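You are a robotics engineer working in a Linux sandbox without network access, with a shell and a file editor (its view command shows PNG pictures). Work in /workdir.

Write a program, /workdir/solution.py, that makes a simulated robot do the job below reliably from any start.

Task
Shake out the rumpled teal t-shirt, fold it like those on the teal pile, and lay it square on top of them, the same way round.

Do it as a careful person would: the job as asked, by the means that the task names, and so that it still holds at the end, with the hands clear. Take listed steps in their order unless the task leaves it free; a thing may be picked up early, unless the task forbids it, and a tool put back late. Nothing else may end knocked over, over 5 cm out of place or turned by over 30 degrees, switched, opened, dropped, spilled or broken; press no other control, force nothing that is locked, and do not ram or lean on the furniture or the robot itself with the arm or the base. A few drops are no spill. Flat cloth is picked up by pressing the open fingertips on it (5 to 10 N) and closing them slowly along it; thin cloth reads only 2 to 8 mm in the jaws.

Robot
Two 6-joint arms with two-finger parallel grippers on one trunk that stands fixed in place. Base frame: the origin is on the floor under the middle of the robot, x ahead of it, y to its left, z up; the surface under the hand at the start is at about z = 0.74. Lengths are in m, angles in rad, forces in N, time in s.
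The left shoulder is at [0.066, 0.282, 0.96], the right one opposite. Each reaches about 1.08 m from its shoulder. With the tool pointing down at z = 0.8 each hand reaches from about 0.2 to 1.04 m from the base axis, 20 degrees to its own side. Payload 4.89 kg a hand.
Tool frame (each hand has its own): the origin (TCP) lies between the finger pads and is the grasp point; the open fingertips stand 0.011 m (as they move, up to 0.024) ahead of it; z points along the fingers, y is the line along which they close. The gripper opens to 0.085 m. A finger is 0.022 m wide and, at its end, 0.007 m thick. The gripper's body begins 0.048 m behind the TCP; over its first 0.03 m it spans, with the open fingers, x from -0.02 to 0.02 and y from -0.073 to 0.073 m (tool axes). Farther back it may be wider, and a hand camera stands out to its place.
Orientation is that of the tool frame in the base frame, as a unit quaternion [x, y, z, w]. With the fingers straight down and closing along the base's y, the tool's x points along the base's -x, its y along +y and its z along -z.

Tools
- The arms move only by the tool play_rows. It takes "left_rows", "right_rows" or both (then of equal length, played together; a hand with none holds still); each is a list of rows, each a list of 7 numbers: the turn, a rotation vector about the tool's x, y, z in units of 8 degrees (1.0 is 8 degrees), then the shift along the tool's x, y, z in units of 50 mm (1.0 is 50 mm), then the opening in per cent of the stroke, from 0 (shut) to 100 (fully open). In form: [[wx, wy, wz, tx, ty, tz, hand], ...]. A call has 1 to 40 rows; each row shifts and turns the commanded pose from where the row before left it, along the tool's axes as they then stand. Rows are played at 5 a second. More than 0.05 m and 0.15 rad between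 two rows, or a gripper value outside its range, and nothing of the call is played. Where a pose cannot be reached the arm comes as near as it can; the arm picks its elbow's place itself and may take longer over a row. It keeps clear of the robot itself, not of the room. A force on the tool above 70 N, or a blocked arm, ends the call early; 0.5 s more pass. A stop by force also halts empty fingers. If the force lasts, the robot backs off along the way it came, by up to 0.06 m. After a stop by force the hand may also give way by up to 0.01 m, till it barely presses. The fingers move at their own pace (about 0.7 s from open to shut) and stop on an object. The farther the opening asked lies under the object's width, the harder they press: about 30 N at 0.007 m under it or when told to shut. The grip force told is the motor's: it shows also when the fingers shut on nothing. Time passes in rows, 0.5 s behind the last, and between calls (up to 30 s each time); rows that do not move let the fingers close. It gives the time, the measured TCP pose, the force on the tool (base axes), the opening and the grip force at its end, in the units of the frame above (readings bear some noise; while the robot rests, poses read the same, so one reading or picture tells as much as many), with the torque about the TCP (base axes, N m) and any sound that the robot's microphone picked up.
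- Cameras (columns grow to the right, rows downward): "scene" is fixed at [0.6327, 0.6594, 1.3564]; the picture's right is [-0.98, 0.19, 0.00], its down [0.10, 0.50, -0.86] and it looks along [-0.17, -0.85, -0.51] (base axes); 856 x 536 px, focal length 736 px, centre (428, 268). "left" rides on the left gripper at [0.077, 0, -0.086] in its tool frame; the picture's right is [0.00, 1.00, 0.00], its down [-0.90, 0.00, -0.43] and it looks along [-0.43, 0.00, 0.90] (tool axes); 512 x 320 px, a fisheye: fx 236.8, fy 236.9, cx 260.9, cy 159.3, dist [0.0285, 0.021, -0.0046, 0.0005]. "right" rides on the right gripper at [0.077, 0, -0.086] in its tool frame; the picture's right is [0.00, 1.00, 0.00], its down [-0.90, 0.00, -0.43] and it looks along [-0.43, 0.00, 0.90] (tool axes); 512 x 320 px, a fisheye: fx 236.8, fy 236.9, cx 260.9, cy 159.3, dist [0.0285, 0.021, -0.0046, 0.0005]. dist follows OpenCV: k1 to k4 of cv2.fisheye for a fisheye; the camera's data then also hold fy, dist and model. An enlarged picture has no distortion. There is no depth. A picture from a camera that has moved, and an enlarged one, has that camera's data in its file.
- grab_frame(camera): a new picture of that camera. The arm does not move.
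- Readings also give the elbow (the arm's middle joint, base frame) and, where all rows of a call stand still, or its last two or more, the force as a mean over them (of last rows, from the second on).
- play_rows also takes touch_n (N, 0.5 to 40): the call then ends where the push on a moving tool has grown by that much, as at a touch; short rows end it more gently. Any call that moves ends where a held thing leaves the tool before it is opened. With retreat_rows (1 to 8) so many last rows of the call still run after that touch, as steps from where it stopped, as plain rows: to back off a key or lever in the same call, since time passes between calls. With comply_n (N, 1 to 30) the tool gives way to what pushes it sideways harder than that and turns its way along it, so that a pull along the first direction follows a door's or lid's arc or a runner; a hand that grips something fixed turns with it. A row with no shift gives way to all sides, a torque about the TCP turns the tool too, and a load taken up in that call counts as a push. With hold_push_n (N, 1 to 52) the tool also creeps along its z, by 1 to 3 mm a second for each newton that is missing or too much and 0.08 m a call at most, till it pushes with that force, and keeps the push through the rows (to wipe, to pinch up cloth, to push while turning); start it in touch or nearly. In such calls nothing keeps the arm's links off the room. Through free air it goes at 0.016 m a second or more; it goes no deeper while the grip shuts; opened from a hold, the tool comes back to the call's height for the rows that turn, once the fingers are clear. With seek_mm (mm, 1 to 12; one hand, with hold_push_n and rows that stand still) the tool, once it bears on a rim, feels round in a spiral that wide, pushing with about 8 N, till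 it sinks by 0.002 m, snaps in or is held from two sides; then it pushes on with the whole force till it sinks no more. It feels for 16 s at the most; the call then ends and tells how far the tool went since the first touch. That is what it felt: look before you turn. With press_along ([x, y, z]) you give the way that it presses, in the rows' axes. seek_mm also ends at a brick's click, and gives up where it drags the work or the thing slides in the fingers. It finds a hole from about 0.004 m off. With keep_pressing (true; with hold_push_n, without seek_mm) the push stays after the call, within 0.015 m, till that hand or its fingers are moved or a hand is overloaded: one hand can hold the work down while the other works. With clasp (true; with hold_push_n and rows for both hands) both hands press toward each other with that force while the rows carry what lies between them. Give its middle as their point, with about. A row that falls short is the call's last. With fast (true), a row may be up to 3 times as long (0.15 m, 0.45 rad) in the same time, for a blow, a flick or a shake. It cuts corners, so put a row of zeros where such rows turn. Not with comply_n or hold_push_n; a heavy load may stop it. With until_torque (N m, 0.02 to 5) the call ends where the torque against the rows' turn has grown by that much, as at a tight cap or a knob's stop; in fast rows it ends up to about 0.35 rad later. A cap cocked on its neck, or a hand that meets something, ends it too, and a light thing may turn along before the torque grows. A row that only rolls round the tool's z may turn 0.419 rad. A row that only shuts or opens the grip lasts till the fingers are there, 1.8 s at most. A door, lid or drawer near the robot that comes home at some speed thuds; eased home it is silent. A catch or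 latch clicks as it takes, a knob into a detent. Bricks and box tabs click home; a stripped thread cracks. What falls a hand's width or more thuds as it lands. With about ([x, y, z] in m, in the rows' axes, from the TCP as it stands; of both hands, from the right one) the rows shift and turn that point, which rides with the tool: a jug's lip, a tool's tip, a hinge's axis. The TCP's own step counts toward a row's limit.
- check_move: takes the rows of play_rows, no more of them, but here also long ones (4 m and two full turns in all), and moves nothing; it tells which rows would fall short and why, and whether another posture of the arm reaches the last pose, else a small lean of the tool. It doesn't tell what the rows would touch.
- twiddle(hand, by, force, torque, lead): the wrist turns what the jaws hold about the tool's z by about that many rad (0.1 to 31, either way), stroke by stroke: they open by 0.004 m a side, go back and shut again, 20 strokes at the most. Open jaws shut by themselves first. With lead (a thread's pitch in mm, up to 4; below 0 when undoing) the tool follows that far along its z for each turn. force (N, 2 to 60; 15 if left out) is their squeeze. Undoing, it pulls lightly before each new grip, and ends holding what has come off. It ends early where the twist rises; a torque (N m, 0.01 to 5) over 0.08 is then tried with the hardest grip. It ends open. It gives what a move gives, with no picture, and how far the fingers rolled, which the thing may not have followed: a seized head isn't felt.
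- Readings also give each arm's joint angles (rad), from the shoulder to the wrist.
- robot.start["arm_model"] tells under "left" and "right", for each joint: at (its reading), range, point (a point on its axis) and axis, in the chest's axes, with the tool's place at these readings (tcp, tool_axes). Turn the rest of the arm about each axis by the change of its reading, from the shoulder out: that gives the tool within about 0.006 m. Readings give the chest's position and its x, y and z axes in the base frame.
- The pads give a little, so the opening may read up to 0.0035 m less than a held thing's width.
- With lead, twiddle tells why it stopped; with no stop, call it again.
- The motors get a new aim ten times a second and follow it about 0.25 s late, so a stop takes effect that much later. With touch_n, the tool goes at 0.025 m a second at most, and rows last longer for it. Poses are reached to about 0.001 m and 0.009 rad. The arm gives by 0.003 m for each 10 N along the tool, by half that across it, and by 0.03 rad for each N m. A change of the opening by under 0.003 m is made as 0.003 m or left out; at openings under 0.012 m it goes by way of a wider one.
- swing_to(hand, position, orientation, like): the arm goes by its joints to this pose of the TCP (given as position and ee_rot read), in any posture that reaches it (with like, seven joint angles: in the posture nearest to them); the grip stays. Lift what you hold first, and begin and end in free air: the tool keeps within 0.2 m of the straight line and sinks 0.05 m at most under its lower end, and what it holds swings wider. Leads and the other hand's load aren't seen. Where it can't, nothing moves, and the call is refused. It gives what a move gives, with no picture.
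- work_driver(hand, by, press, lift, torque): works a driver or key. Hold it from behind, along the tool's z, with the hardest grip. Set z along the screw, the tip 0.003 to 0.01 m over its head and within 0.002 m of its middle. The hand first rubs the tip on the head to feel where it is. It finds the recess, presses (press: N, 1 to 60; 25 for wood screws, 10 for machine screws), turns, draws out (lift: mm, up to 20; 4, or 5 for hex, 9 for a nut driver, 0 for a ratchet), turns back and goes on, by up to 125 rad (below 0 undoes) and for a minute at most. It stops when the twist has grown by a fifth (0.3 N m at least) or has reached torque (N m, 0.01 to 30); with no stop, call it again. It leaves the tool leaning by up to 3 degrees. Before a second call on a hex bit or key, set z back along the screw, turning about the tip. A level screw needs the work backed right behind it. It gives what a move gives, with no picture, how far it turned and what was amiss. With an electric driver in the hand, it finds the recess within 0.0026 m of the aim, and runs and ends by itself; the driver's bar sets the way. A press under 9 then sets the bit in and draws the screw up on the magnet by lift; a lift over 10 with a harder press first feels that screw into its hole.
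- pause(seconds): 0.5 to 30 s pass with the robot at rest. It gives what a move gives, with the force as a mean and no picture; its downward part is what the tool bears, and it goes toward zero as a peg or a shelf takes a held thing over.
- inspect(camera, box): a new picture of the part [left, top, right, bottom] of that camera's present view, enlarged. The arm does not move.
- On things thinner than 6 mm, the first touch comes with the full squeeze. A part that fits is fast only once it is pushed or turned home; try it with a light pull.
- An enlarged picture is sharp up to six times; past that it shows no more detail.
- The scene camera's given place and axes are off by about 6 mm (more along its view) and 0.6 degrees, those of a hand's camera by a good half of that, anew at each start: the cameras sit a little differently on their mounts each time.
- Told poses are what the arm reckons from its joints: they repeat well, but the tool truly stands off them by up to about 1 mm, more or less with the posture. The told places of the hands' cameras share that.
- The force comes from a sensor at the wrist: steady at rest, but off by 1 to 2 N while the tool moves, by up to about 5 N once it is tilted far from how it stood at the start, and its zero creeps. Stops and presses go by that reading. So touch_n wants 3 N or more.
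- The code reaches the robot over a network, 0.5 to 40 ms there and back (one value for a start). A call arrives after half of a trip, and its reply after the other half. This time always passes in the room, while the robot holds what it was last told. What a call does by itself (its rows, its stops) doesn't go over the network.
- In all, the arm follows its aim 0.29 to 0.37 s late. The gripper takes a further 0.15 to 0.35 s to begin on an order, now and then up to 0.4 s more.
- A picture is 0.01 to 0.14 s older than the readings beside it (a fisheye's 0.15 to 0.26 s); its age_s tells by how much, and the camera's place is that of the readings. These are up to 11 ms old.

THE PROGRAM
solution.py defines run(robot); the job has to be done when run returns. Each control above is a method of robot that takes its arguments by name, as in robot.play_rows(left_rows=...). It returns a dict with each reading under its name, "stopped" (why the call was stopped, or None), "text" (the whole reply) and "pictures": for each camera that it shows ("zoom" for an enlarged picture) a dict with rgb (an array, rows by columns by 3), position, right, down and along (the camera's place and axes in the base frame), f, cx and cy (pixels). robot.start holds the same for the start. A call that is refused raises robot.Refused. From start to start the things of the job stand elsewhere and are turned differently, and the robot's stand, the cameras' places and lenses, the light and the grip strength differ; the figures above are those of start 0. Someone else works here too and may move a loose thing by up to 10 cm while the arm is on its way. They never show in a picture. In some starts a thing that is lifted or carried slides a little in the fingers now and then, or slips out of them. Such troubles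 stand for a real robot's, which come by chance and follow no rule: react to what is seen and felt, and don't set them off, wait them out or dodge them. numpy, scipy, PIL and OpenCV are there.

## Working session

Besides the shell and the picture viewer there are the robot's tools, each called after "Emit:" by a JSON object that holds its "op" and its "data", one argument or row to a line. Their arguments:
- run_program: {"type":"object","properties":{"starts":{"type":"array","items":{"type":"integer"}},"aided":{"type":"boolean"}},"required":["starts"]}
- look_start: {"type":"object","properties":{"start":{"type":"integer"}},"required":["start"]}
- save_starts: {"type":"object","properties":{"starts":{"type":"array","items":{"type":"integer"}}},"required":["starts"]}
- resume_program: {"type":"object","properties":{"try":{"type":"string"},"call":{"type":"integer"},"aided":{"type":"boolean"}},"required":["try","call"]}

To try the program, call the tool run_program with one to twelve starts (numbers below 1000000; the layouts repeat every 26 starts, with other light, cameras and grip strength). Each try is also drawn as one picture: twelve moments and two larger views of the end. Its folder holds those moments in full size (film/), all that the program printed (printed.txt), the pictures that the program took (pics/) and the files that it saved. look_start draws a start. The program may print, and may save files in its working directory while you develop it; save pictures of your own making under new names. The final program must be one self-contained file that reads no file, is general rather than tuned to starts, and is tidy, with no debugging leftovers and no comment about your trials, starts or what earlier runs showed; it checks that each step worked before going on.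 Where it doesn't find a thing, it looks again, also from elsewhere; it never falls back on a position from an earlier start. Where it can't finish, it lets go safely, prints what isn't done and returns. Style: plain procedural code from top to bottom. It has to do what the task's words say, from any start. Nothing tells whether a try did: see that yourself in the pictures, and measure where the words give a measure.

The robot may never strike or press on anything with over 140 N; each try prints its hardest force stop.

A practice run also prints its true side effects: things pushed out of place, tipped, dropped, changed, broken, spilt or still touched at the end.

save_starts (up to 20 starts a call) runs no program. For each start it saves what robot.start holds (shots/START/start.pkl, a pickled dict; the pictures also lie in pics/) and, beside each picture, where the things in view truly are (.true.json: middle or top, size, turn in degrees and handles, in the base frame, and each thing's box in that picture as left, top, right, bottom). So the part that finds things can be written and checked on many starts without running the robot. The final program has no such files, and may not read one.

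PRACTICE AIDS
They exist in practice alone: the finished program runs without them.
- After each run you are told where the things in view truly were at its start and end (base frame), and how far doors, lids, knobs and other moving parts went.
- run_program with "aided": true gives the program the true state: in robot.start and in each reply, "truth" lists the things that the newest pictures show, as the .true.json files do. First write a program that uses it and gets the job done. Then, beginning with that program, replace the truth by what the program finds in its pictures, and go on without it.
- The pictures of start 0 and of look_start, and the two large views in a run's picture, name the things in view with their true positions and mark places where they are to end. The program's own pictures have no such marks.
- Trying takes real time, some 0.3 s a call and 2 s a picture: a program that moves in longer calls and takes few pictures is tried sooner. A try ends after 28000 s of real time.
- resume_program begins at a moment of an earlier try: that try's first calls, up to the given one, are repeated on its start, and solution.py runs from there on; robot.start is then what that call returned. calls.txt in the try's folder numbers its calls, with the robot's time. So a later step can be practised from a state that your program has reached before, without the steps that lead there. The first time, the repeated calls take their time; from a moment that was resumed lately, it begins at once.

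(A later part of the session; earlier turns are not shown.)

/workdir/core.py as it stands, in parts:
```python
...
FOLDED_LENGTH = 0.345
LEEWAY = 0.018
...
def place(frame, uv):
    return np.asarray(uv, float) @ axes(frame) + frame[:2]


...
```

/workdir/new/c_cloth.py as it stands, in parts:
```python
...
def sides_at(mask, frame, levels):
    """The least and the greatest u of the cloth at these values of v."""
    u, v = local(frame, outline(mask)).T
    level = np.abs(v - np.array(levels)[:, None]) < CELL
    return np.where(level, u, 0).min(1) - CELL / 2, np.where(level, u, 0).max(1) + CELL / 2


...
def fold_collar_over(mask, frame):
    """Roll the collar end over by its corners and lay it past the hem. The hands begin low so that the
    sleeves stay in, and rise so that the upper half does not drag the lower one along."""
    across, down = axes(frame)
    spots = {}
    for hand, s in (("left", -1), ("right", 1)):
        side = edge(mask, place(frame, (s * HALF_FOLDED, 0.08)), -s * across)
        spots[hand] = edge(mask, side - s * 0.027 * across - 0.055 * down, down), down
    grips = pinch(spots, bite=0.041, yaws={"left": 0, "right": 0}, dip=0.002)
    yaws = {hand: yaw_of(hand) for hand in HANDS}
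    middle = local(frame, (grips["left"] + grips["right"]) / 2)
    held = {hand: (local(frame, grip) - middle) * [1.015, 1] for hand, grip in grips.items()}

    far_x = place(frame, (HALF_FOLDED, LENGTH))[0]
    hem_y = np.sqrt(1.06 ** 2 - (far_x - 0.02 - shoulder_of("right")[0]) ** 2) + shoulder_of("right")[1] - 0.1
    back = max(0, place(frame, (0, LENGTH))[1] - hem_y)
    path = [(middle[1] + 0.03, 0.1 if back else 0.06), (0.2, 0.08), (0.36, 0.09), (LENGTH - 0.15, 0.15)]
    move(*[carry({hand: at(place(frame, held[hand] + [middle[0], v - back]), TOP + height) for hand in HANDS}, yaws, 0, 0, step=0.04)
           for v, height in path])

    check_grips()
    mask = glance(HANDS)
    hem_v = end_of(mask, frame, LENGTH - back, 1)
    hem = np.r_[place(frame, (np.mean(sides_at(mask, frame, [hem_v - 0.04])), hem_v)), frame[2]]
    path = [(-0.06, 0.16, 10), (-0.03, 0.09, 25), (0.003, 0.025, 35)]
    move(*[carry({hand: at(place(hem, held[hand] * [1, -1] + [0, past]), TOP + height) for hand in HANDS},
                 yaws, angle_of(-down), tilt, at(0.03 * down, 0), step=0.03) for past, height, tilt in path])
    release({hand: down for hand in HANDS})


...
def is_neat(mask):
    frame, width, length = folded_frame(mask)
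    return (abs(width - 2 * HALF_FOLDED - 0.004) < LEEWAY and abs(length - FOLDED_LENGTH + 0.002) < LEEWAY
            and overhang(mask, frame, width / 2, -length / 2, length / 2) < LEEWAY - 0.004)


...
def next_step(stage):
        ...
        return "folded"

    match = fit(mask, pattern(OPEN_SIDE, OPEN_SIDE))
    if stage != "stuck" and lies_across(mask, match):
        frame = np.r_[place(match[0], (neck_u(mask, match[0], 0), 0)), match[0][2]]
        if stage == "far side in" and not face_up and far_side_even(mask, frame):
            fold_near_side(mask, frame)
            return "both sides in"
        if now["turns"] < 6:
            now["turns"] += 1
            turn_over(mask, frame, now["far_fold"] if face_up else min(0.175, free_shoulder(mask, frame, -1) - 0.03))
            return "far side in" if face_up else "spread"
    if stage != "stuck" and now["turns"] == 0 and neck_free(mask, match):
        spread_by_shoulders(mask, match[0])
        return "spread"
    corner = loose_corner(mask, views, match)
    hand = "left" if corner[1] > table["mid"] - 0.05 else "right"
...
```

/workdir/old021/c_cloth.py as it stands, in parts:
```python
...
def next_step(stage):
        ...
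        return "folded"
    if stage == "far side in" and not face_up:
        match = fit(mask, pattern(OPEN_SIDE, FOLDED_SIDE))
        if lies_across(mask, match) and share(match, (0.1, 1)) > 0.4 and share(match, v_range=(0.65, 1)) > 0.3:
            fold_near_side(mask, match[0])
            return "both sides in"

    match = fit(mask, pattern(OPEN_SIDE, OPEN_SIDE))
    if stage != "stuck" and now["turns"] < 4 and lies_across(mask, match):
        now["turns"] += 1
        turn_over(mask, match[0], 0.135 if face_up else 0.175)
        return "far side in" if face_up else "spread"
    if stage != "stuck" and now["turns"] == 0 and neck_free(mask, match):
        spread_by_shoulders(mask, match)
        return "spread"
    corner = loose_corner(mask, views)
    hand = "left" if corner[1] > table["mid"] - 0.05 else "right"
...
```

```bash
cd /workdir; cat new/d_pile.py; cat new/dev.py; cat mk.sh
```

```text
# ---------------------------------------------------------------- the pile

def beside(hand, pile, side, clear, height, paired):
    """The open hand nearly upright at one long side of the pile, both fingers along it. A pair of hands
    stand a little staggered, and stretch out less so that the arms keep apart."""
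    tips = at(place(pile, (side * (HALF_FOLDED + 0.017 + clear), -0.045 * side * paired)), TOP + 0.004 + height)
    tries = [(tilt, 0.755) for tilt in range(6, -9, -2) if paired] + [(tilt, 0.808) for tilt in (*range(6, 31, 2), 6)]
    for tilt, stretch in tries:
        rotation = aim(angle_of(-side * axes(pile)[0]), tilt, np.degrees(pile[2]) - 180)
        position = tips + rotation.apply([0, 0, -finger_lead(STROKE)]) + [0, 0, 0.0002 * max(0, tilt - 6)]
        if fits(hand, position, rotation, stretch):
            break
    return position, rotation, 100


def at_sides(sides, pile, clear, height=0.0, **pace):
    """A leg with these hands at these sides of the pile."""
    return dict({hand: beside(hand, pile, side, clear, height, len(sides) == 2) for hand, side in sides.items()}, **pace)


def come_down_beside(sides):
    move(at_sides(sides, table["pile"], 0.03, 0.085), fast=True)
    move(at_sides(sides, table["pile"], 0.03, 0.05))
    move(at_sides(sides, table["pile"], 0.03, step=0.005), touch_n=10)
    if now["reading"]["stopped"]:
        raise RuntimeError("a hand came down on something beside the pile")


def view_pile(aside):
    """A view from above the pile, or this far to the left of it."""
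    x, y = table["pile"][:2] + [0, aside]
    hand, other = HANDS if y > 0.1 else HANDS[::-1]
    move({hand: look_pose(hand, y, x - 0.17), other: look_pose(other, SIDE[other] * max(SIDE[other] * y + 0.5, 0))}, fast=True)
    return take_views([hand])[0]


def stack_mask(view):
    """The outline of the pile with what lies on it."""
    above = plane_view(view["picture"], view["hand"], PILE_TOP)
    for part in blobs(solid(view["teal"]) & solid(above["teal"]), 0.06):
        if part[cell(table["pile"])]:
            return part
    raise RuntimeError("the pile is out of sight")


def look_at_pile():
    """Look down on the pile, from other places too if need be, and bring its frame up to date."""
    for aside in (0, 0.12, -0.08):
        view = view_pile(aside)
        seen = follow_pile(view)
        with suppress(RuntimeError):
            frame, width, length = folded_frame(stack_mask(view), table["pile"][2])
            if abs(width - 2 * HALF_FOLDED - 0.015) < 0.035 and abs(length - FOLDED_LENGTH - 0.012) < 0.038:
                table["pile"], seen = frame, True
        if seen:
            return view
    raise RuntimeError("the pile is not where it should be")


def push_pile(y):
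    """Slide the pile sideways with the right hand."""
    goal = np.r_[table["pile"][0], y, table["pile"][2]]
    sides = {"right": -np.sign(y - table["pile"][1])}
    come_down_beside(sides)
    move(at_sides(sides, table["pile"], 0, rows=3), at_sides(sides, goal, 0, step=0.02))
    table["pile"] = goal
    move(at_sides(sides, goal, 0.02, rows=2), at_sides(sides, goal, 0.03, 0.085))


def clamp_pile(first):
    """Close in on the pile's sides until both hands press on it, and give their clearance then."""
    for clear in np.arange(first, -0.016, -0.0015):
        move(at_sides(SIDE, table["pile"], clear))
        if min(np.linalg.norm(now["reading"][hand + "_wrist_force"][:2]) for hand in HANDS) > 5:
            return clear
    move(at_sides(SIDE, table["pile"], 0.025, rows=2))
    raise RuntimeError("the hands did not meet the pile")


def turn_pile(goal):
    """Hold the pile between both hands and slide and turn it to this frame."""
    start, clear = table["pile"], 0.001
    come_down_beside(SIDE)
    move(at_sides(SIDE, start, 0.004, rows=4))
    for parts in np.linspace(0, 1, 19)[1:].reshape(3, -1):
        clear = clamp_pile(clear)
        move(*[at_sides(SIDE, start + (goal - start) * part, clear) for part in parts])
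        table["pile"] = start + (goal - start) * parts[-1]
    move(at_sides(SIDE, goal, 0.02, rows=2), at_sides(SIDE, goal, 0.025, 0.085))


def move_pile(goal, turning_y):
    """Take the next step that brings the pile to this frame, and tell whether it stands there. Both
    hands reach it from turning_y on."""
    look_at_pile()
    x, y, angle = table["pile"]
    lengthwise = abs(np.sin(angle)) > 0.97
    if abs(angle - goal[2]) < 0.1 and abs(x - goal[0]) < 0.022:
        if abs(y - goal[1]) < 0.02 or not lengthwise:
            return True
        push_pile(goal[1])
    elif lengthwise and y < turning_y - 0.03:
        push_pile(turning_y)
    else:
        turn_pile(np.r_[goal[0], max(goal[1], turning_y), goal[2]])
    return False


def look_at_both():
    """Look at the pile with the shirt on it or beyond its collar end. Gives the outline of the pile with
    what touches it, how far that reaches past the collar end, and the cloth that lies on the table."""
    view = view_pile(0.12)
    stack = stack_mask(view)
    frame = centred(stack, table["pile"], np.linspace(-0.11, 0.15, 6))[0]
    middle = end_of(stack, frame, FOLDED_LENGTH / 2, 1) - FOLDED_LENGTH / 2
    table["pile"] = np.r_[place(frame, (0, middle)), frame[2]]
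    tail = -FOLDED_LENGTH / 2 - local(table["pile"], outline(stack))[:, 1].min()
    mask = find_shirt([view])
    return stack, tail, np.zeros_like(stack) if mask is None else mask


def draw_onto_pile():
    """Pinch all layers of the shirt's fold with both hands and draw it along onto the pile. The fold is
    carried high, so that little of the shirt's weight drags on the pile."""
    _, tail, mask = look_at_both()
    pile = table["pile"]
    if area(mask) < 1.65 * HALF_FOLDED * FOLDED_LENGTH:
        return False
    frame, width, length = folded_frame(mask)
    if tail > 0.1 or np.linalg.norm(frame[:2] - pile[:2]) < (length + FOLDED_LENGTH) / 2 + 0.028:
        turn_pile(np.r_[place(pile, (0, 0.035)), pile[2]])
        return False
    down = axes(frame)[1]
    spots = {hand: (edge(mask, place(frame, (SIDE[hand] * (width / 2 - 0.04), length / 2)), -down), -down) for hand in HANDS}
    grips = pinch(spots, 0.035, 0.015, {"left": 0, "right": 0}, TOP + 0.003, 0.006, 0.0045 - 0.0005 * now["misses"])
    yaws = {hand: yaw_of(hand) + np.degrees(pile[2] - frame[2]) for hand in HANDS}
    ends = {hand: place(pile, local(frame, grip) * [1.01, 1] + [0, 0.02]) for hand, grip in grips.items()}

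    def along(part, height):
        tips = {hand: at(grips[hand] + (ends[hand] - grips[hand]) * part, PILE_TOP + 0.02 + height) for hand in HANDS}
        return carry(tips, yaws, angle_of(-down), 20 * part, at(0.035 * down, 0.07), step=0.025)

    move(along(0.02, 0), *[along(part, 0.1) for part in (0.22, 0.52, 0.87)], along(1, 0))
    release({hand: axes(pile)[1] for hand in HANDS}, 0.025)
    return True


def lies_square():
    stack = look_at_both()[0]
    return overhang(stack, table["pile"], HALF_FOLDED, -FOLDED_LENGTH / 2 - 0.01, FOLDED_LENGTH / 2) < 0.022


def lift_off_pile():
    """Lift the shirt off the pile and put it down further left, or tell that it lies clear of the pile."""
    stack, tail, mask = look_at_both()
    if tail < 0.03 and area(mask) > 0.02:
        return True
    down, rim = axes(table["pile"])[1], outline(stack)
    point, floor = (rim[np.argmin(rim @ down)], TOP) if tail > 0.1 else (place(table["pile"], (0, -0.13)), PILE_TOP + 0.002)
    move({"right": look_pose("right", -0.62)}, fast=True)
    pinch({"left": (point, down)}, 0.045, 0.012, {"left": 0}, floor)
    aside = (table["near"] + 0.22, table["left"] - 0.16)
    move(*[carry({"left": at(xy, TOP + height)}, {"left": 0}, 0, 20) for xy, height in ((point, 0.35), (aside, 0.65), (aside, 0.1))])
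    release({"left": -down})
    return False


# ---------------------------------------------------------------- the job

def fold_shirt():
    stage, trouble, failures = "heaped", "it did not come out neat", 0
    for _ in range(40):
        try:
            stage, failures = next_step(stage), 0
        except RuntimeError as error:
            trouble, failures = error, failures + 1
            stage = "stuck" if failures >= 3 else stage
        if stage == "checked":
            return
    raise RuntimeError(f"the shirt is not folded: {trouble}")


def let_go():
    """Put down whatever is still held, and lift the open hands clear."""
    lower = {hand: [0, 0, min(0, TOP + 0.1 - pose(hand)[0][2])] for hand in HANDS if holds(hand)}
    shut = {hand: (None, None, max(40, now["opening"][hand])) for hand in HANDS}
    for leg in (lambda: shifted(lower), lambda: dict(shut, rows=3), lambda: shifted({hand: [0, 0, 0.07] for hand in HANDS})):
        with suppress(RuntimeError):
            move(leg(), {hand: (None, None, None) for hand in HANDS})


def managed(tries, step, *arguments):
    """Repeat a step until it tells that its work is done, and tell whether it came to that."""
    for _ in range(tries):
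        try:
            if step(*arguments):
                return True
        except RuntimeError:
            let_go()
    return False


def stack_shirt(last_try):
    """Bring the pile to the shirt, draw the shirt onto it and put the pile back. Tells whether the shirt
    lies square on it; if it does not, it is taken off again for another try."""
    frame, _, length = folded_frame(glance(HANDS))
    look_at_pile()
    home = table.setdefault("home", table["pile"])
    goal = np.r_[place(frame, (0, length / 2 + 0.06 + FOLDED_LENGTH / 2)), frame[2]]
    turning_y = goal[1] - 0.045
    square = managed(8, move_pile, goal, turning_y) and managed(6, draw_onto_pile) and managed(2, lies_square)
    if not square and not last_try:
        managed(6, lift_off_pile)
    if not managed(10, move_pile, home, turning_y):
        raise RuntimeError("the pile is not back in its place")
    return square


def run(robot):
    now.update(robot=robot, reading=robot.start, opening={hand: 100 for hand in HANDS},
               misses=0, corners=0, turns=0, far_fold=HALF_FOLDED + 0.004)
    try:
        survey()
        for last_try in (False, False, True):
            fold_shirt()
            if stack_shirt(last_try):
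                return
        raise RuntimeError("the shirt does not lie square on the pile")
    except (RuntimeError, robot.Refused) as trouble:
        print("Not done:", trouble)
        let_go()


# ======== dev only
import time as _time, pickle as _pickle, sys as _sys, traceback as _tb
_D={'n':0,'t0':_time.time(),'T':None,'limit':2500,'real':4200}
def say(*a):
    with open('log.txt','a') as f: print(*a,file=f)
def _who():
    f=_sys._getframe(2); names=[]
    while f and len(names)<3:
        if f.f_code.co_name not in ('move','wrapper','<listcomp>','call'): names.append(f.f_code.co_name)
        f=f.f_back
    return '<'.join(names[:2])
class _Stop(BaseException): pass
class _Spy:
    def __init__(s,robot): s.robot=robot; s.start=robot.start; s.Refused=robot.Refused
    def __getattr__(s,name):
        def call(**kw):
            r=getattr(s.robot,name)(**kw); _D['n']+=1
            for t in (r.get('truth') or []):
                if 'neck' in t: _D['T']=t
            if 'left_position' in r:
                n=max(len(kw.get(h+'_rows',[])) for h in HANDS)
                o=f"{_D['n']:3d} {_who()}[{n}] t={r['clock']} R{_time.time()-_D['t0']:.0f}"
                for h in HANDS: o+=f" | {h[0]} {np.round(r[h+'_position'],3).tolist()} F{r[h+'_wrist_force']} w{r[h+'_width']}"
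                say(o)
                if r['stopped']: say('      STOP',r['stopped'][:110])
                for l in r['text'].split('\n'):
                    if not l.startswith(('clock','left_','right_','chest','left joints','right joints','stopped in','stops so far')): say('      >',l[:200])
                if r['clock']>_D['limit'] or _time.time()-_D['t0']>_D['real']: now['reading']=r; raise _Stop()
            return r
        return call
def _snap():
    if not _D.get('mock'): now['robot'].grab_frame(camera='scene')
def _wrap(name,before=None,after=None,show=False):
    inner=globals()[name]
    def wrapper(*a,**k):
        if before: before(*a,**k)
        try: out=inner(*a,**k)
        except RuntimeError as e:
            if show: say('!!',name,e,[(f.name,f.lineno) for f in _tb.extract_tb(e.__traceback__) if f.name not in ('wrapper','next_step','choose')])
            raise
        if after: after(out,*a,**k)
        return out
    globals()[name]=wrapper
def _dump(views,*a,**k):
    if _D.get('mock'): return
    _pickle.dump(dict(pics={v['hand']:v['picture'] for v in views},reading={k:v for k,v in now['reading'].items() if k not in('pictures','arm_model')},T=_D['T'],table=dict(table)),open(f"{_D['n']:03d}_look.pkl",'wb'))
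    if _D['T']: say('      T',_D['n'],_D['T']['own_corners'],_D['T']['neck'],_D['T']['lies_open'])
def _fit(out,mask,shape):
    if shape[:,1].min()<-0.1: say('   fit folded',np.round(out[0],3),round(share(out),2)); return
    say('   fit',len(shape),np.round(out[0],3),'all %.2f neck %.2f'%(share(out),share(out,(-.11,.11),(-1,.05))),*['| sh %.2f sl %.2f seam %.2f hem %.2f'%(share(out,(s*.08,s*.2),(-1,.08)),share(out,(s*.24,s)),share(out,(s*.14,s*.25),(.4,.66)),share(out,(s*.05,s*.22),(.65,1))) for s in (-1,1)])
_wrap('take_views',after=_dump); _wrap('fit',after=_fit)
for _n in ('survey',): _wrap(_n,after=lambda *a:say(table),show=True)
for _n in ('print_area','folded_frame','overhang','tighten','trail','centred','end_of','neck_u','sides_at','clamp_pile'): _wrap(_n,after=lambda out,*a,_n=_n,**k:say('  ',_n,out))
_wrap('pinch',before=lambda spots,*a,**k:say('   pinch',{h:(np.round(p,3).tolist(),round(angle_of(d))) for h,(p,d) in spots.items()}),after=lambda *a,**k:say('   yaws',[round(yaw_of(h)) for h in HANDS]))
_wrap('release',before=lambda *a,**k:_snap())
_wrap('look',after=lambda *a:_snap()); _wrap('look_at_pile',after=lambda *a:(_snap(),say('   pile',table['pile'])))
_wrap('lay_away',before=lambda *a,**k:_snap())
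for _n in ('spread_by_corners','spread_by_shoulders','turn_over','fold_near_side','fold_collar_over','push_pile','turn_pile','draw_onto_pile','lift_off_pile'): _wrap(_n,before=lambda *a,_n=_n,**k:say('==',_n,_D['n'],[x for x in a if isinstance(x,(float,str))]))
_wrap('next_step',after=lambda out,*a:say('->',out),show=True); [_wrap(_n,show=True) for _n in ('stack_shirt','move_pile','draw_onto_pile','lift_off_pile','lies_square')]
_wrap('look_at_both',after=lambda out:(_snap(),say('   pile both',table['pile'],'tail',out[1],'area',area(out[2]))))
_run=run
def run(robot):
    _D['t0']=_time.time(); _D['n']=0
    try: _main(_Spy(robot))
    except _Stop: say('time is up')
    except Exception: say(_tb.format_exc()); raise
_main=_run

def _lenient(name,loose):
    inner=globals()[name]
    def wrapper(*a):
        global LEEWAY
        out=inner(*a); ok=out is not None and out is not False and out is not np.False_
        say('   verdict',name,ok)
        if not ok and loose:
            keep=LEEWAY; LEEWAY=loose
            try: out=inner(*a)
            finally: LEEWAY=keep
        return out
    globals()[name]=wrapper
_lenient('strip_frame',0.04); _lenient('is_neat',0.045); _lenient('lies_square',0)
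cd /workdir/new; cat a_base.py b_see.py c_cloth.py d_pile.py > ../core.py; cat ../core.py dev.py $1 > ../solution.py; cd ..; python3 -c "import solution"; wc -l core.py
```

```bash
cd /workdir; mkdir -p old024; cp new/*.py old024/; python3 - <<'E'
import re
p='new/d_pile.py'; s=open(p).read()
s=s.replace("* [1.01, 1] + [0, 0.02])","* [1.01, 1] + [0, 0.006])"); open(p,'w').write(s)
p='new/c_cloth.py'; s=open(p).read()
s=s.replace("""    hem = np.r_[place(frame, (np.mean(sides_at(mask, frame, [hem_v - 0.04])), hem_v)), frame[2]]
    path = [(-0.06, 0.16, 10), (-0.03, 0.09, 25), (0.003, 0.025, 35)]""","""    hem_u = np.mean(sides_at(mask, frame, [hem_v - 0.04]))
    hem = np.r_[place(frame, (hem_u, hem_v)), frame[2] - (hem_u + 0.008) / 0.33]
    path = [(-0.06, 0.16, 10), (-0.03, 0.09, 25), (0.01, 0.025, 35)]""")
s=s.replace('now["turns"] < 6','now["turns"] < 4')
s=s.replace("abs(length - FOLDED_LENGTH + 0.002) < LEEWAY","abs(length - FOLDED_LENGTH - 0.002) < LEEWAY")
open(p,'w').write(s)
E
diff old024/c_cloth.py new/c_cloth.py; diff old024/d_pile.py new/d_pile.py; grep -h -A1 "sides_at\|end_of" runs/024_start81/log.txt | head -60; cat tmp/lg.sh
```

```text
373,374c373,375
<     hem = np.r_[place(frame, (np.mean(sides_at(mask, frame, [hem_v - 0.04])), hem_v)), frame[2]]
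<     path = [(-0.06, 0.16, 10), (-0.03, 0.09, 25), (0.003, 0.025, 35)]
---
>     hem_u = np.mean(sides_at(mask, frame, [hem_v - 0.04]))
>     hem = np.r_[place(frame, (hem_u, hem_v)), frame[2] - (hem_u + 0.008) / 0.33]
>     path = [(-0.06, 0.16, 10), (-0.03, 0.09, 25), (0.01, 0.025, 35)]
390c391
<     return (abs(width - 2 * HALF_FOLDED - 0.004) < LEEWAY and abs(length - FOLDED_LENGTH + 0.002) < LEEWAY
---
>     return (abs(width - 2 * HALF_FOLDED - 0.004) < LEEWAY and abs(length - FOLDED_LENGTH - 0.002) < LEEWAY
441c442
<         if now["turns"] < 6:
---
>         if now["turns"] < 4:
137c137
<     ends = {hand: place(pile, local(frame, grip) * [1.01, 1] + [0, 0.02]) for hand, grip in grips.items()}
---
>     ends = {hand: place(pile, local(frame, grip) * [1.01, 1] + [0, 0.006]) for hand, grip in grips.items()}
   sides_at (array([-0.217775  , -0.35819805, -0.30861182, -0.22904823, -0.23447263,
       -0.2323971 , -0.22782159]), array([0.13474385, 0.12931945, 0.12639503, 0.12847056, 0.13304607,
--
   sides_at (array([-0.13560165, -0.13434072, -0.1330798 , -0.13181887, -0.13305773,
       -0.13429658, -0.13053588]), array([0.13447434, 0.1307357 , 0.13199663, 0.13075777, 0.13451848,
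--
   end_of 0.44915203929644854
   sides_at (array([-0.12078783]), array([0.14174996]))
 98 fold_collar_over<next_step[10] t=173.7 R1615 | l [0.563, 0.297, 0.785] F[1.7, 0.9, 1.4] w0.0031 | r [0.78, 0.271, 0.781] F[-1.1, -3.9, 1.9] w0.0039
--
   sides_at (array([-0.12563541, -0.13063541, -0.13563541, -0.14063541, -0.14563541]), array([0.13436459, 0.13686459, 0.13686459, 0.13686459, 0.13186459]))
   centred (array([0.67529167, 0.16640651, 3.18742599]), array([0.26  , 0.2675, 0.2725, 0.2775, 0.2775]))
   sides_at (array([-0.12864908, -0.13385034, -0.13394231, -0.13653165, -0.13662362,
       -0.1393275 ]), array([0.12915584, 0.13405862, 0.13884686, 0.13886944, 0.13877747,
--
   end_of -0.17312499999999983
   end_of 0.16874999999999984
   folded_frame (array([0.67465788, 0.16856717, 3.19512387]), np.float64(0.2703681595475872), np.float64(0.3418749999999997))
--
   sides_at (array([-0.12570813, -0.13070813, -0.13570813, -0.14070813, -0.14570813]), array([0.13679187, 0.13679187, 0.13679187, 0.13679187, 0.13179187]))
   centred (array([0.675     , 0.16643111, 3.19159265]), array([0.2625, 0.2675, 0.2725, 0.2775, 0.2775]))
   sides_at (array([-0.12952288, -0.1343896 , -0.13426257, -0.13663242, -0.13663033,
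       -0.13900018]), array([0.13102995, 0.1335289 , 0.13852474, 0.13877672, 0.13890375,
--
   end_of -0.17437499999999984
   end_of 0.16812499999999986
   folded_frame (array([0.67432807, 0.16952631, 3.19865072]), np.float64(0.2708523527904077), np.float64(0.3424999999999997))
--
   sides_at (array([-0.13571205, -0.13495721, -0.13420237, -0.13094773, -0.13519249]), array([0.13682948, 0.13508452, 0.13333956, 0.1340944 , 0.13734905]))
   centred (array([ 0.72724858, -0.38641983,  1.57912933]), array([0.27254154, 0.27004173, 0.26754193, 0.26504213, 0.27254154]))
   sides_at (array([-0.13576508, -0.1353276 , -0.13489012, -0.13445265, -0.134036  ,
       -0.13609844]), array([0.13676721, 0.13470478, 0.13264234, 0.13305899, 0.13599638,
--
   end_of -0.17187499999999983
   end_of 0.16437499999999985
   folded_frame (array([ 0.73100046, -0.38663131,  1.58114405]), np.float64(0.26960878084463574), np.float64(0.3362499999999997))
--
   sides_at (array([-0.13595611, -0.13511795, -0.13427979, -0.13094188, -0.13510323]), array([0.1365874 , 0.1349258 , 0.1332642 , 0.13410236, 0.13744027]))
   centred (array([ 0.72742868, -0.38641766,  1.5791293 ]), array([0.2725435 , 0.27004375, 0.26754399, 0.26504423, 0.2725435 ]))
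   sides_at (array([-0.13576574, -0.13532827, -0.13489079, -0.13447415, -0.13403667,
       -0.13609911]), array([0.13676655, 0.13470411, 0.13264167, 0.13305832, 0.13599571,
--
   end_of -0.17187499999999978
   end_of 0.1643749999999998
   folded_frame (array([ 0.73118058, -0.38663141,  1.58114977]), np.float64(0.2696122528167399), np.float64(0.3362499999999996))
--
   sides_at (array([-0.13668751, -0.13588511, -0.13258649, -0.12928786, -0.13098168]), array([0.13636624, 0.13467243, 0.13048239, 0.1312848 , 0.13458342]))
   centred (array([ 0.7229959 , -0.28333319,  1.61658807]), array([0.27305376, 0.27055754, 0.26306888, 0.26057266, 0.2655651 ]))
   sides_at (array([-0.13563736, -0.13573151, -0.13344273, -0.1310395 , -0.13113365,
       -0.13372519]), array([0.13726624, 0.13467471, 0.13196874, 0.13187459, 0.13178044,
--
   end_of -0.17124999999999985
   end_of 0.1649999999999998
   folded_frame (array([ 0.72612   , -0.28324229,  1.61958783]), np.float64(0.26666015791040815), np.float64(0.33624999999999966))
--
   sides_at (array([-0.13456324, -0.1357314 , -0.13190078, -0.13056955, -0.1317377 ]), array([0.13553731, 0.13436916, 0.13070162, 0.13203285, 0.1308647 ]))
   centred (array([ 0.69426219, -0.23336032,  3.1645055 ]), array([0.27010055, 0.27010055, 0.2626024 , 0.2626024 , 0.2626024 ]))
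   sides_at (array([-0.13455068, -0.13340514, -0.13220232, -0.1309995 , -0.13229602,
       -0.1310932 ]), array([0.13555094, 0.13425441, 0.13295789, 0.13160409, 0.13280691,
--
for d in runs/$1_start*; do echo "##### $d"; grep -E "^(==|!!|   print|   over|   tigh|   trail|   folded|   verd|   pile|      >|      STOP)" $d/log.txt | grep -v "force on the tool changed by as much" | sed 's/np.float64//g; s/array//g; s/print_area/P/; s/spread_by_//; s/ \[\]//' | sed -E 's/([0-9]\.[0-9]{3})[0-9]+/\1/g; s/trail \(.*\(([0-9.]+)\)\)/trail \1/' | cut -c1-190 | awk '/^(==|!!|      )/{printf "\n%s",$0; next}{printf " %s",$0}END{print ""}' | tr -s ' '; done
```

```bash
cd /workdir; sh tmp/lg.sh 024 | cut -c1-220 | head -150
```

```text
##### runs/024_start100
 P 0.0
== corners 14 ['left'] trail 0.655 tighten 0.650 P 0.002
== corners 35 ['right'] trail 0.781 tighten 0.750 P 0.005
== corners 56 ['left'] trail 0.778 tighten 0.753 P 0.009
== shoulders 75 tighten 0.607 P 0.010
== turn_over 97 [0.141] P 0.0
== fold_near_side 110 P 0.0 overhang 0.005 verdict strip_frame True
== fold_collar_over 120 P 0.011 folded_frame (([0.614, 0.163, 3.144]), (0.287), (0.372)) verdict is_neat False folded_frame (([0.614, 0.163, 3.144]), (0.287), (0.372)) overhang 0.007 folded_frame (([0.613, 0.162, 3.145])
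== push_pile 145 [(-0.300)] folded_frame (([ 0.673, -0.300, 1.615]), (0.267), (0.340)) pile [ 0.673 -0.300 1.615]
== turn_pile 154 folded_frame (([ 0.609, -0.238, 3.137]), (0.270), (0.344)) pile [ 0.609 -0.238 3.137]
== draw_onto_pile 175 pile both [ 0.608 -0.237 3.139] tail 0.011 area 0.103 folded_frame (([0.613, 0.161, 3.134]), (0.288), (0.368)) pile both [ 0.607 -0.265 3.152] tail 0.041 area 0.0 overhang 0.031 verdict lies_square 
== lift_off_pile 192 pile both [ 0.607 -0.263 3.135] tail 0.036 area 0.0
== lift_off_pile 202 pile both [ 0.607 -0.240 3.117] tail 0.012 area 0.036 folded_frame (([ 0.609, -0.241, 3.142]), (0.270), (0.346)) pile [ 0.609 -0.241 3.142]
== turn_pile 210 folded_frame (([ 0.662, -0.298, 1.562 ]), (0.269), (0.341)) pile [ 0.662 -0.298 1.562 ]
== push_pile 228 [(-0.731)] folded_frame (([ 0.669 , -0.730, 1.617]), (0.269), (0.342)) pile [ 0.669 -0.730 1.617] P 0.005
== corners 244 ['left'] trail 0.790 tighten 0.724 P 0.0
== shoulders 263 tighten 0.559 P 0.0
== corners 287 ['right']
##### runs/024_start78
 P 0.0
== corners 14 ['left'] trail 0.668 tighten 0.702 P 0.0
== corners 35 ['right'] trail 0.758 tighten 0.759 P 0.0
== shoulders 54 tighten 0.610 P 0.0
== turn_over 76 [0.175] P 0.007
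== turn_over 89 [0.141] P 0.0
== turn_over 102 [0.175] P 0.008
== turn_over 115 [(0.141)] P 0.0
== turn_over 128 [0.175] P 0.005
== corners 143 ['left'] trail 0.768 tighten 0.698 P 0.001
== corners 164 ['right'] trail 0.776 tighten 0.774 P 0.0
== shoulders 183 tighten 0.593 P 0.0
== turn_over 205 [0.175]
##### runs/024_start81
 P 0.0
== corners 14 ['left'] trail 0.661 tighten 0.715 P 0.0
== shoulders 33 tighten 0.573 P 0.0
== turn_over 55 [0.175] P 0.006
== turn_over 68 [0.141] P 0.0
== fold_near_side 81 P 0.0 overhang -0.002 verdict strip_frame True
== fold_collar_over 91 P 0.011 folded_frame (([0.674, 0.168, 3.195]), (0.270), (0.341)) overhang 0.010 verdict is_neat True folded_frame (([0.674, 0.169, 3.198]), (0.270), (0.342)) folded_frame (([ 0.731, -0.386, 1.581])
== push_pile 116 [(-0.278)] folded_frame (([ 0.726 , -0.283, 1.619]), (0.266), (0.336)) pile [ 0.726 -0.283 1.619]
== turn_pile 125 folded_frame (([ 0.693 , -0.228, 3.165]), (0.265), (0.339)) pile [ 0.693 -0.228 3.165]
== draw_onto_pile 146 pile both [ 0.693 -0.224 3.162] tail 0.000 area 0.092 folded_frame (([0.672, 0.175, 3.196]), (0.272), (0.343)) pile both [ 0.695 -0.246 3.165] tail 0.022 area 0.0 overhang 0.012 verdict lies_square 
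== turn_pile 163
 > right hand out of reach, approached as far as the arm can: row 5 (row 5: the arm would meet the other arm; short by 0.006 m and 0.0 rad) folded_frame (([ 0.736, -0.275, 1.548]), (0.275), (0.349)) pile [ 0.736 -0.275 1
== push_pile 181 [(-0.386)] folded_frame (([ 0.733, -0.382, 1.524]), (0.274), (0.350)) pile [ 0.733 -0.382 1.524]
##### runs/024_start87
 P 0.0
== corners 14 ['left'] trail 0.678 tighten 0.721 P 0.0
== shoulders 33 tighten 0.614 P 0.0
== turn_over 55 [0.175] P 0.006
== turn_over 68 [0.141] P 0.0
== fold_near_side 81 P 0.0 overhang 0.004 verdict strip_frame True
== fold_collar_over 91
 > right hand out of reach, approached as far as the arm can: row 7 (row 7: joint 3 at its end (1 is at the shoulder); short by 0.009 m and 0.0 rad) P 0.010 folded_frame (([0.558, 0.250, 3.139]), (0.295), (0.342)) overha
== push_pile 116 [(-0.198)] folded_frame (([ 0.422, -0.202 , 1.643]), (0.267), (0.341)) pile [ 0.422 -0.202 1.643]
== turn_pile 125 folded_frame (([ 0.551, -0.143, 3.189 ]), (0.268), (0.343)) pile [ 0.551 -0.143 3.189 ]
== draw_onto_pile 143 pile both [ 0.551 -0.142 3.187] tail 0.005 area 0.098 folded_frame (([0.555, 0.253, 3.139]), (0.294), (0.344)) pile both [ 0.550 -0.163 3.189] tail 0.024 area 0.0 overhang 0.014 verdict lies_square 
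== turn_pile 160 folded_frame (([ 0.422, -0.199, 1.549]), (0.295), (0.354)) pile [ 0.422 -0.199 1.549]
== push_pile 179 [(-0.385)] folded_frame (([ 0.427, -0.384, 1.576 ]), (0.295), (0.353)) pile [ 0.427 -0.384 1.576 ]
##### runs/024_start91
 P 0.0
== corners 14 ['left'] trail 0.650 tighten 0.712 P 0.0
== corners 35 ['right'] trail 0.745 tighten 0.775 P 0.0
== shoulders 54 tighten 0.599 P 0.0
== corners 78 ['right'] trail 0.686 tighten 0.688 P 0.0
== shoulders 97
!! next_step the arms are in each other's way [('shoulders', 776), ('pinch', 570), ('pinch_poses', 562)]
== corners 105 ['right'] trail 0.688 tighten 0.662 P 0.003
== corners 126 ['right'] trail 0.743 tighten 0.753 P 0.009
== shoulders 145 tighten 0.599 P 0.009
== turn_over 167 [0.141] P 0.0
== fold_near_side 180 P 0.0 overhang 0.015 verdict strip_frame True
== fold_collar_over 190
##### runs/024_start95
 P 0.0
== corners 14 ['left'] trail 0.698 tighten 0.726 P 0.0
== shoulders 33 tighten 0.580 P 0.0
== corners 57 ['right'] trail 0.775 tighten 0.734 P 0.010
== shoulders 76 tighten 0.599 P 0.008
== turn_over 98 [0.141] P 0.0
== fold_near_side 111 P 0.0 overhang 0.000 verdict strip_frame True
== fold_collar_over 121 P 0.009 folded_frame (([0.744, 0.096, 3.150]), (0.278), (0.333)) overhang 0.008 verdict is_neat True folded_frame (([0.744, 0.096, 3.150]), (0.278), (0.333)) folded_frame (([ 0.788, -0.539, 1.583]
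== push_pile 146 [(-0.348)] folded_frame (([ 0.782, -0.355, 1.624 ]), (0.267), (0.330)) pile [ 0.782 -0.355 1.624 ]
== turn_pile 155 folded_frame (([ 0.752, -0.297, 3.086]), (0.265), (0.340)) pile [ 0.752 -0.297 3.086]
== draw_onto_pile 174 pile both [ 0.752 -0.293 3.089] tail 0.008 area 0.089 folded_frame (([0.744, 0.098, 3.150]), (0.277), (0.329)) pile both [ 0.751 -0.312 3.128] tail 0.028 area 0.0 overhang 0.018 verdict lies_square 
== turn_pile 191 folded_frame (([ 0.801, -0.345, 1.544]), (0.281), (0.336)) pile [ 0.801 -0.345 1.544]
== push_pile 209 [(-0.539)] folded_frame (([ 0.808, -0.539, 1.602]), (0.277), (0.336)) pile [ 0.808 -0.539 1.602]
```

```bash
cd /workdir; sh mk.sh; timeout 500 python3 tmp/mock.py 0:4 2>&1 | tail -8
```

```text
1219 core.py
0.44 0.12 -1 t 204 calls 160 spread_by_c spread_by_s turn_over turn_over fold_near_s fold_collar push_pile turn_pile draw_onto_p turn_pile push_pile
0.44 -0.17 1 t 196 calls 150 spread_by_c spread_by_s turn_over fold_near_s fold_collar push_pile turn_pile draw_onto_p turn_pile push_pile
0.54 0.03 1 t 189 calls 150 spread_by_c spread_by_s turn_over fold_near_s fold_collar push_pile turn_pile draw_onto_p turn_pile push_pile
     2 ('release<fold_collar_over74', 'r', 'far', [0.82, 0.26, 0.87], 0.824, 0.94)
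0.49 0.19 -1 t 202 calls 160 spread_by_c spread_by_s turn_over turn_over fold_near_s fold_collar push_pile turn_pile draw_onto_p turn_pile push_pile
     1 ('release<fold_collar_over84', 'r', 'far', [0.77, 0.31, 0.87], 0.818, 0.94)
```

Emit:
{"op": "run_program", "data": {
  "starts": [105,106,108,111,114,116],
  "aided": true
}}

```text
start 105: the program ran to its end; ended at 311 s after 198 calls; force stops 0; side effects: none; picture: runs/025_start105/film.png
truly, at the start (base frame, m): teal t-shirt middle [0.764, 0.066, 0.785], its own corners (two of the hem, then the upper outer ends) [[0.767, 0.054, 0.795], [0.841, 0.105, 0.741], [0.79, 0.059, 0.741], [0.721, 0.184, 0.741]], the middle of its top edge [0.756, 0.104, 0.744], 13% lying open; folded teal t-shirt middle [0.741, -0.484, 0.769], turned -89.0 degrees; folded teal t-shirt middle [0.758, -0.479, 0.749], turned -91.0 degrees
truly, at the end (base frame, m): teal t-shirt middle [0.723, -0.476, 0.792], its own corners (two of the hem, then the upper outer ends) [[0.867, -0.431, 0.789], [0.855, -0.523, 0.785], [0.793, -0.416, 0.803], [0.728, -0.466, 0.789]], the middle of its top edge [0.904, -0.475, 0.781], 27% lying open

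start 106: the program ran to its end; ended at 304 s after 195 calls; force stops 0; side effects: none; picture: runs/025_start106/film.png
truly, at the start (base frame, m): teal t-shirt middle [0.697, -0.087, 0.785], its own corners (two of the hem, then the upper outer ends) [[0.7, -0.098, 0.795], [0.769, -0.039, 0.741], [0.723, -0.09, 0.741], [0.641, 0.026, 0.741]], the middle of its top edge [0.684, -0.05, 0.744], 13% lying open
truly, at the end (base frame, m): teal t-shirt middle [0.667, -0.582, 0.79], its own corners (two of the hem, then the upper outer ends) [[0.794, -0.532, 0.788], [0.782, -0.62, 0.793], [0.761, -0.532, 0.799], [0.697, -0.569, 0.784]], the middle of its top edge [0.843, -0.595, 0.781], 29% lying open

start 108: the program ran to its end; ended at 414 s after 253 calls; force stops 0; side effects: none; picture: runs/025_start108/film.png
truly, at the start (base frame, m): teal t-shirt middle [0.72, 0.01, 0.785], its own corners (two of the hem, then the upper outer ends) [[0.717, -0.001, 0.795], [0.807, 0.009, 0.741], [0.741, -0.007, 0.741], [0.738, 0.135, 0.741]], the middle of its top edge [0.731, 0.048, 0.744], 13% lying open; folded teal t-shirt middle [0.691, -0.534, 0.769], turned -89.0 degrees; folded teal t-shirt middle [0.708, -0.529, 0.749], turned -91.0 degrees
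truly, at the end (base frame, m): teal t-shirt middle [0.679, -0.54, 0.792], its own corners (two of the hem, then the upper outer ends) [[0.822, -0.46, 0.789], [0.808, -0.593, 0.785], [0.755, -0.478, 0.795], [0.642, -0.53, 0.794]], the middle of its top edge [0.855, -0.549, 0.781], 29% lying open

start 111: the program ran to its end; ended at 365 s after 219 calls; force stops 0; side effects: none; picture: runs/025_start111/film.png
truly, at the start (base frame, m): teal t-shirt middle [0.735, -0.105, 0.785], its own corners (two of the hem, then the upper outer ends) [[0.735, -0.117, 0.795], [0.82, -0.085, 0.741], [0.759, -0.117, 0.741], [0.721, 0.02, 0.741]], the middle of its top edge [0.736, -0.066, 0.744], 13% lying open; folded teal t-shirt middle [0.691, -0.584, 0.769], turned -89.0 degrees; folded teal t-shirt middle [0.708, -0.579, 0.749], turned -91.0 degrees
truly, at the end (base frame, m): teal t-shirt middle [0.67, -0.579, 0.791], its own corners (two of the hem, then the upper outer ends) [[0.803, -0.526, 0.788], [0.801, -0.619, 0.785], [0.756, -0.531, 0.793], [0.684, -0.58, 0.791]], the middle of its top edge [0.848, -0.592, 0.781], 29% lying open

start 114: the program ran to its end; ended at 493 s after 293 calls; force stops 0; side effects: none; picture: runs/025_start114/film.png
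truly, at the start (base frame, m): teal t-shirt middle [0.654, 0.071, 0.785], its own corners (two of the hem, then the upper outer ends) [[0.65, 0.059, 0.795], [0.74, 0.063, 0.741], [0.673, 0.051, 0.741], [0.68, 0.194, 0.741]], the middle of its top edge [0.667, 0.107, 0.744], 13% lying open; folded teal t-shirt middle [0.741, -0.484, 0.769], turned -89.0 degrees; folded teal t-shirt middle [0.758, -0.479, 0.749], turned -91.0 degrees
truly, at the end (base frame, m): teal t-shirt middle [0.715, -0.482, 0.79], its own corners (two of the hem, then the upper outer ends) [[0.84, -0.409, 0.786], [0.835, -0.522, 0.784], [0.791, -0.424, 0.8], [0.786, -0.491, 0.784]], the middle of its top edge [0.902, -0.489, 0.78], 30% lying open

start 116: the program ran to its end; ended at 412 s after 248 calls; force stops 0; side effects: none; picture: runs/025_start116/film.png
truly, at the start (base frame, m): teal t-shirt middle [0.725, 0.018, 0.785], its own corners (two of the hem, then the upper outer ends) [[0.726, 0.006, 0.795], [0.806, 0.048, 0.741], [0.75, 0.009, 0.741], [0.696, 0.141, 0.741]], the middle of its top edge [0.721, 0.057, 0.744], 13% lying open
truly, at the end (base frame, m): teal t-shirt middle [0.731, -0.481, 0.791], its own corners (two of the hem, then the upper outer ends) [[0.878, -0.394, 0.789], [0.876, -0.507, 0.788], [0.798, -0.414, 0.804], [0.725, -0.473, 0.79]], the middle of its top edge [0.903, -0.469, 0.781], 28% lying open
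```

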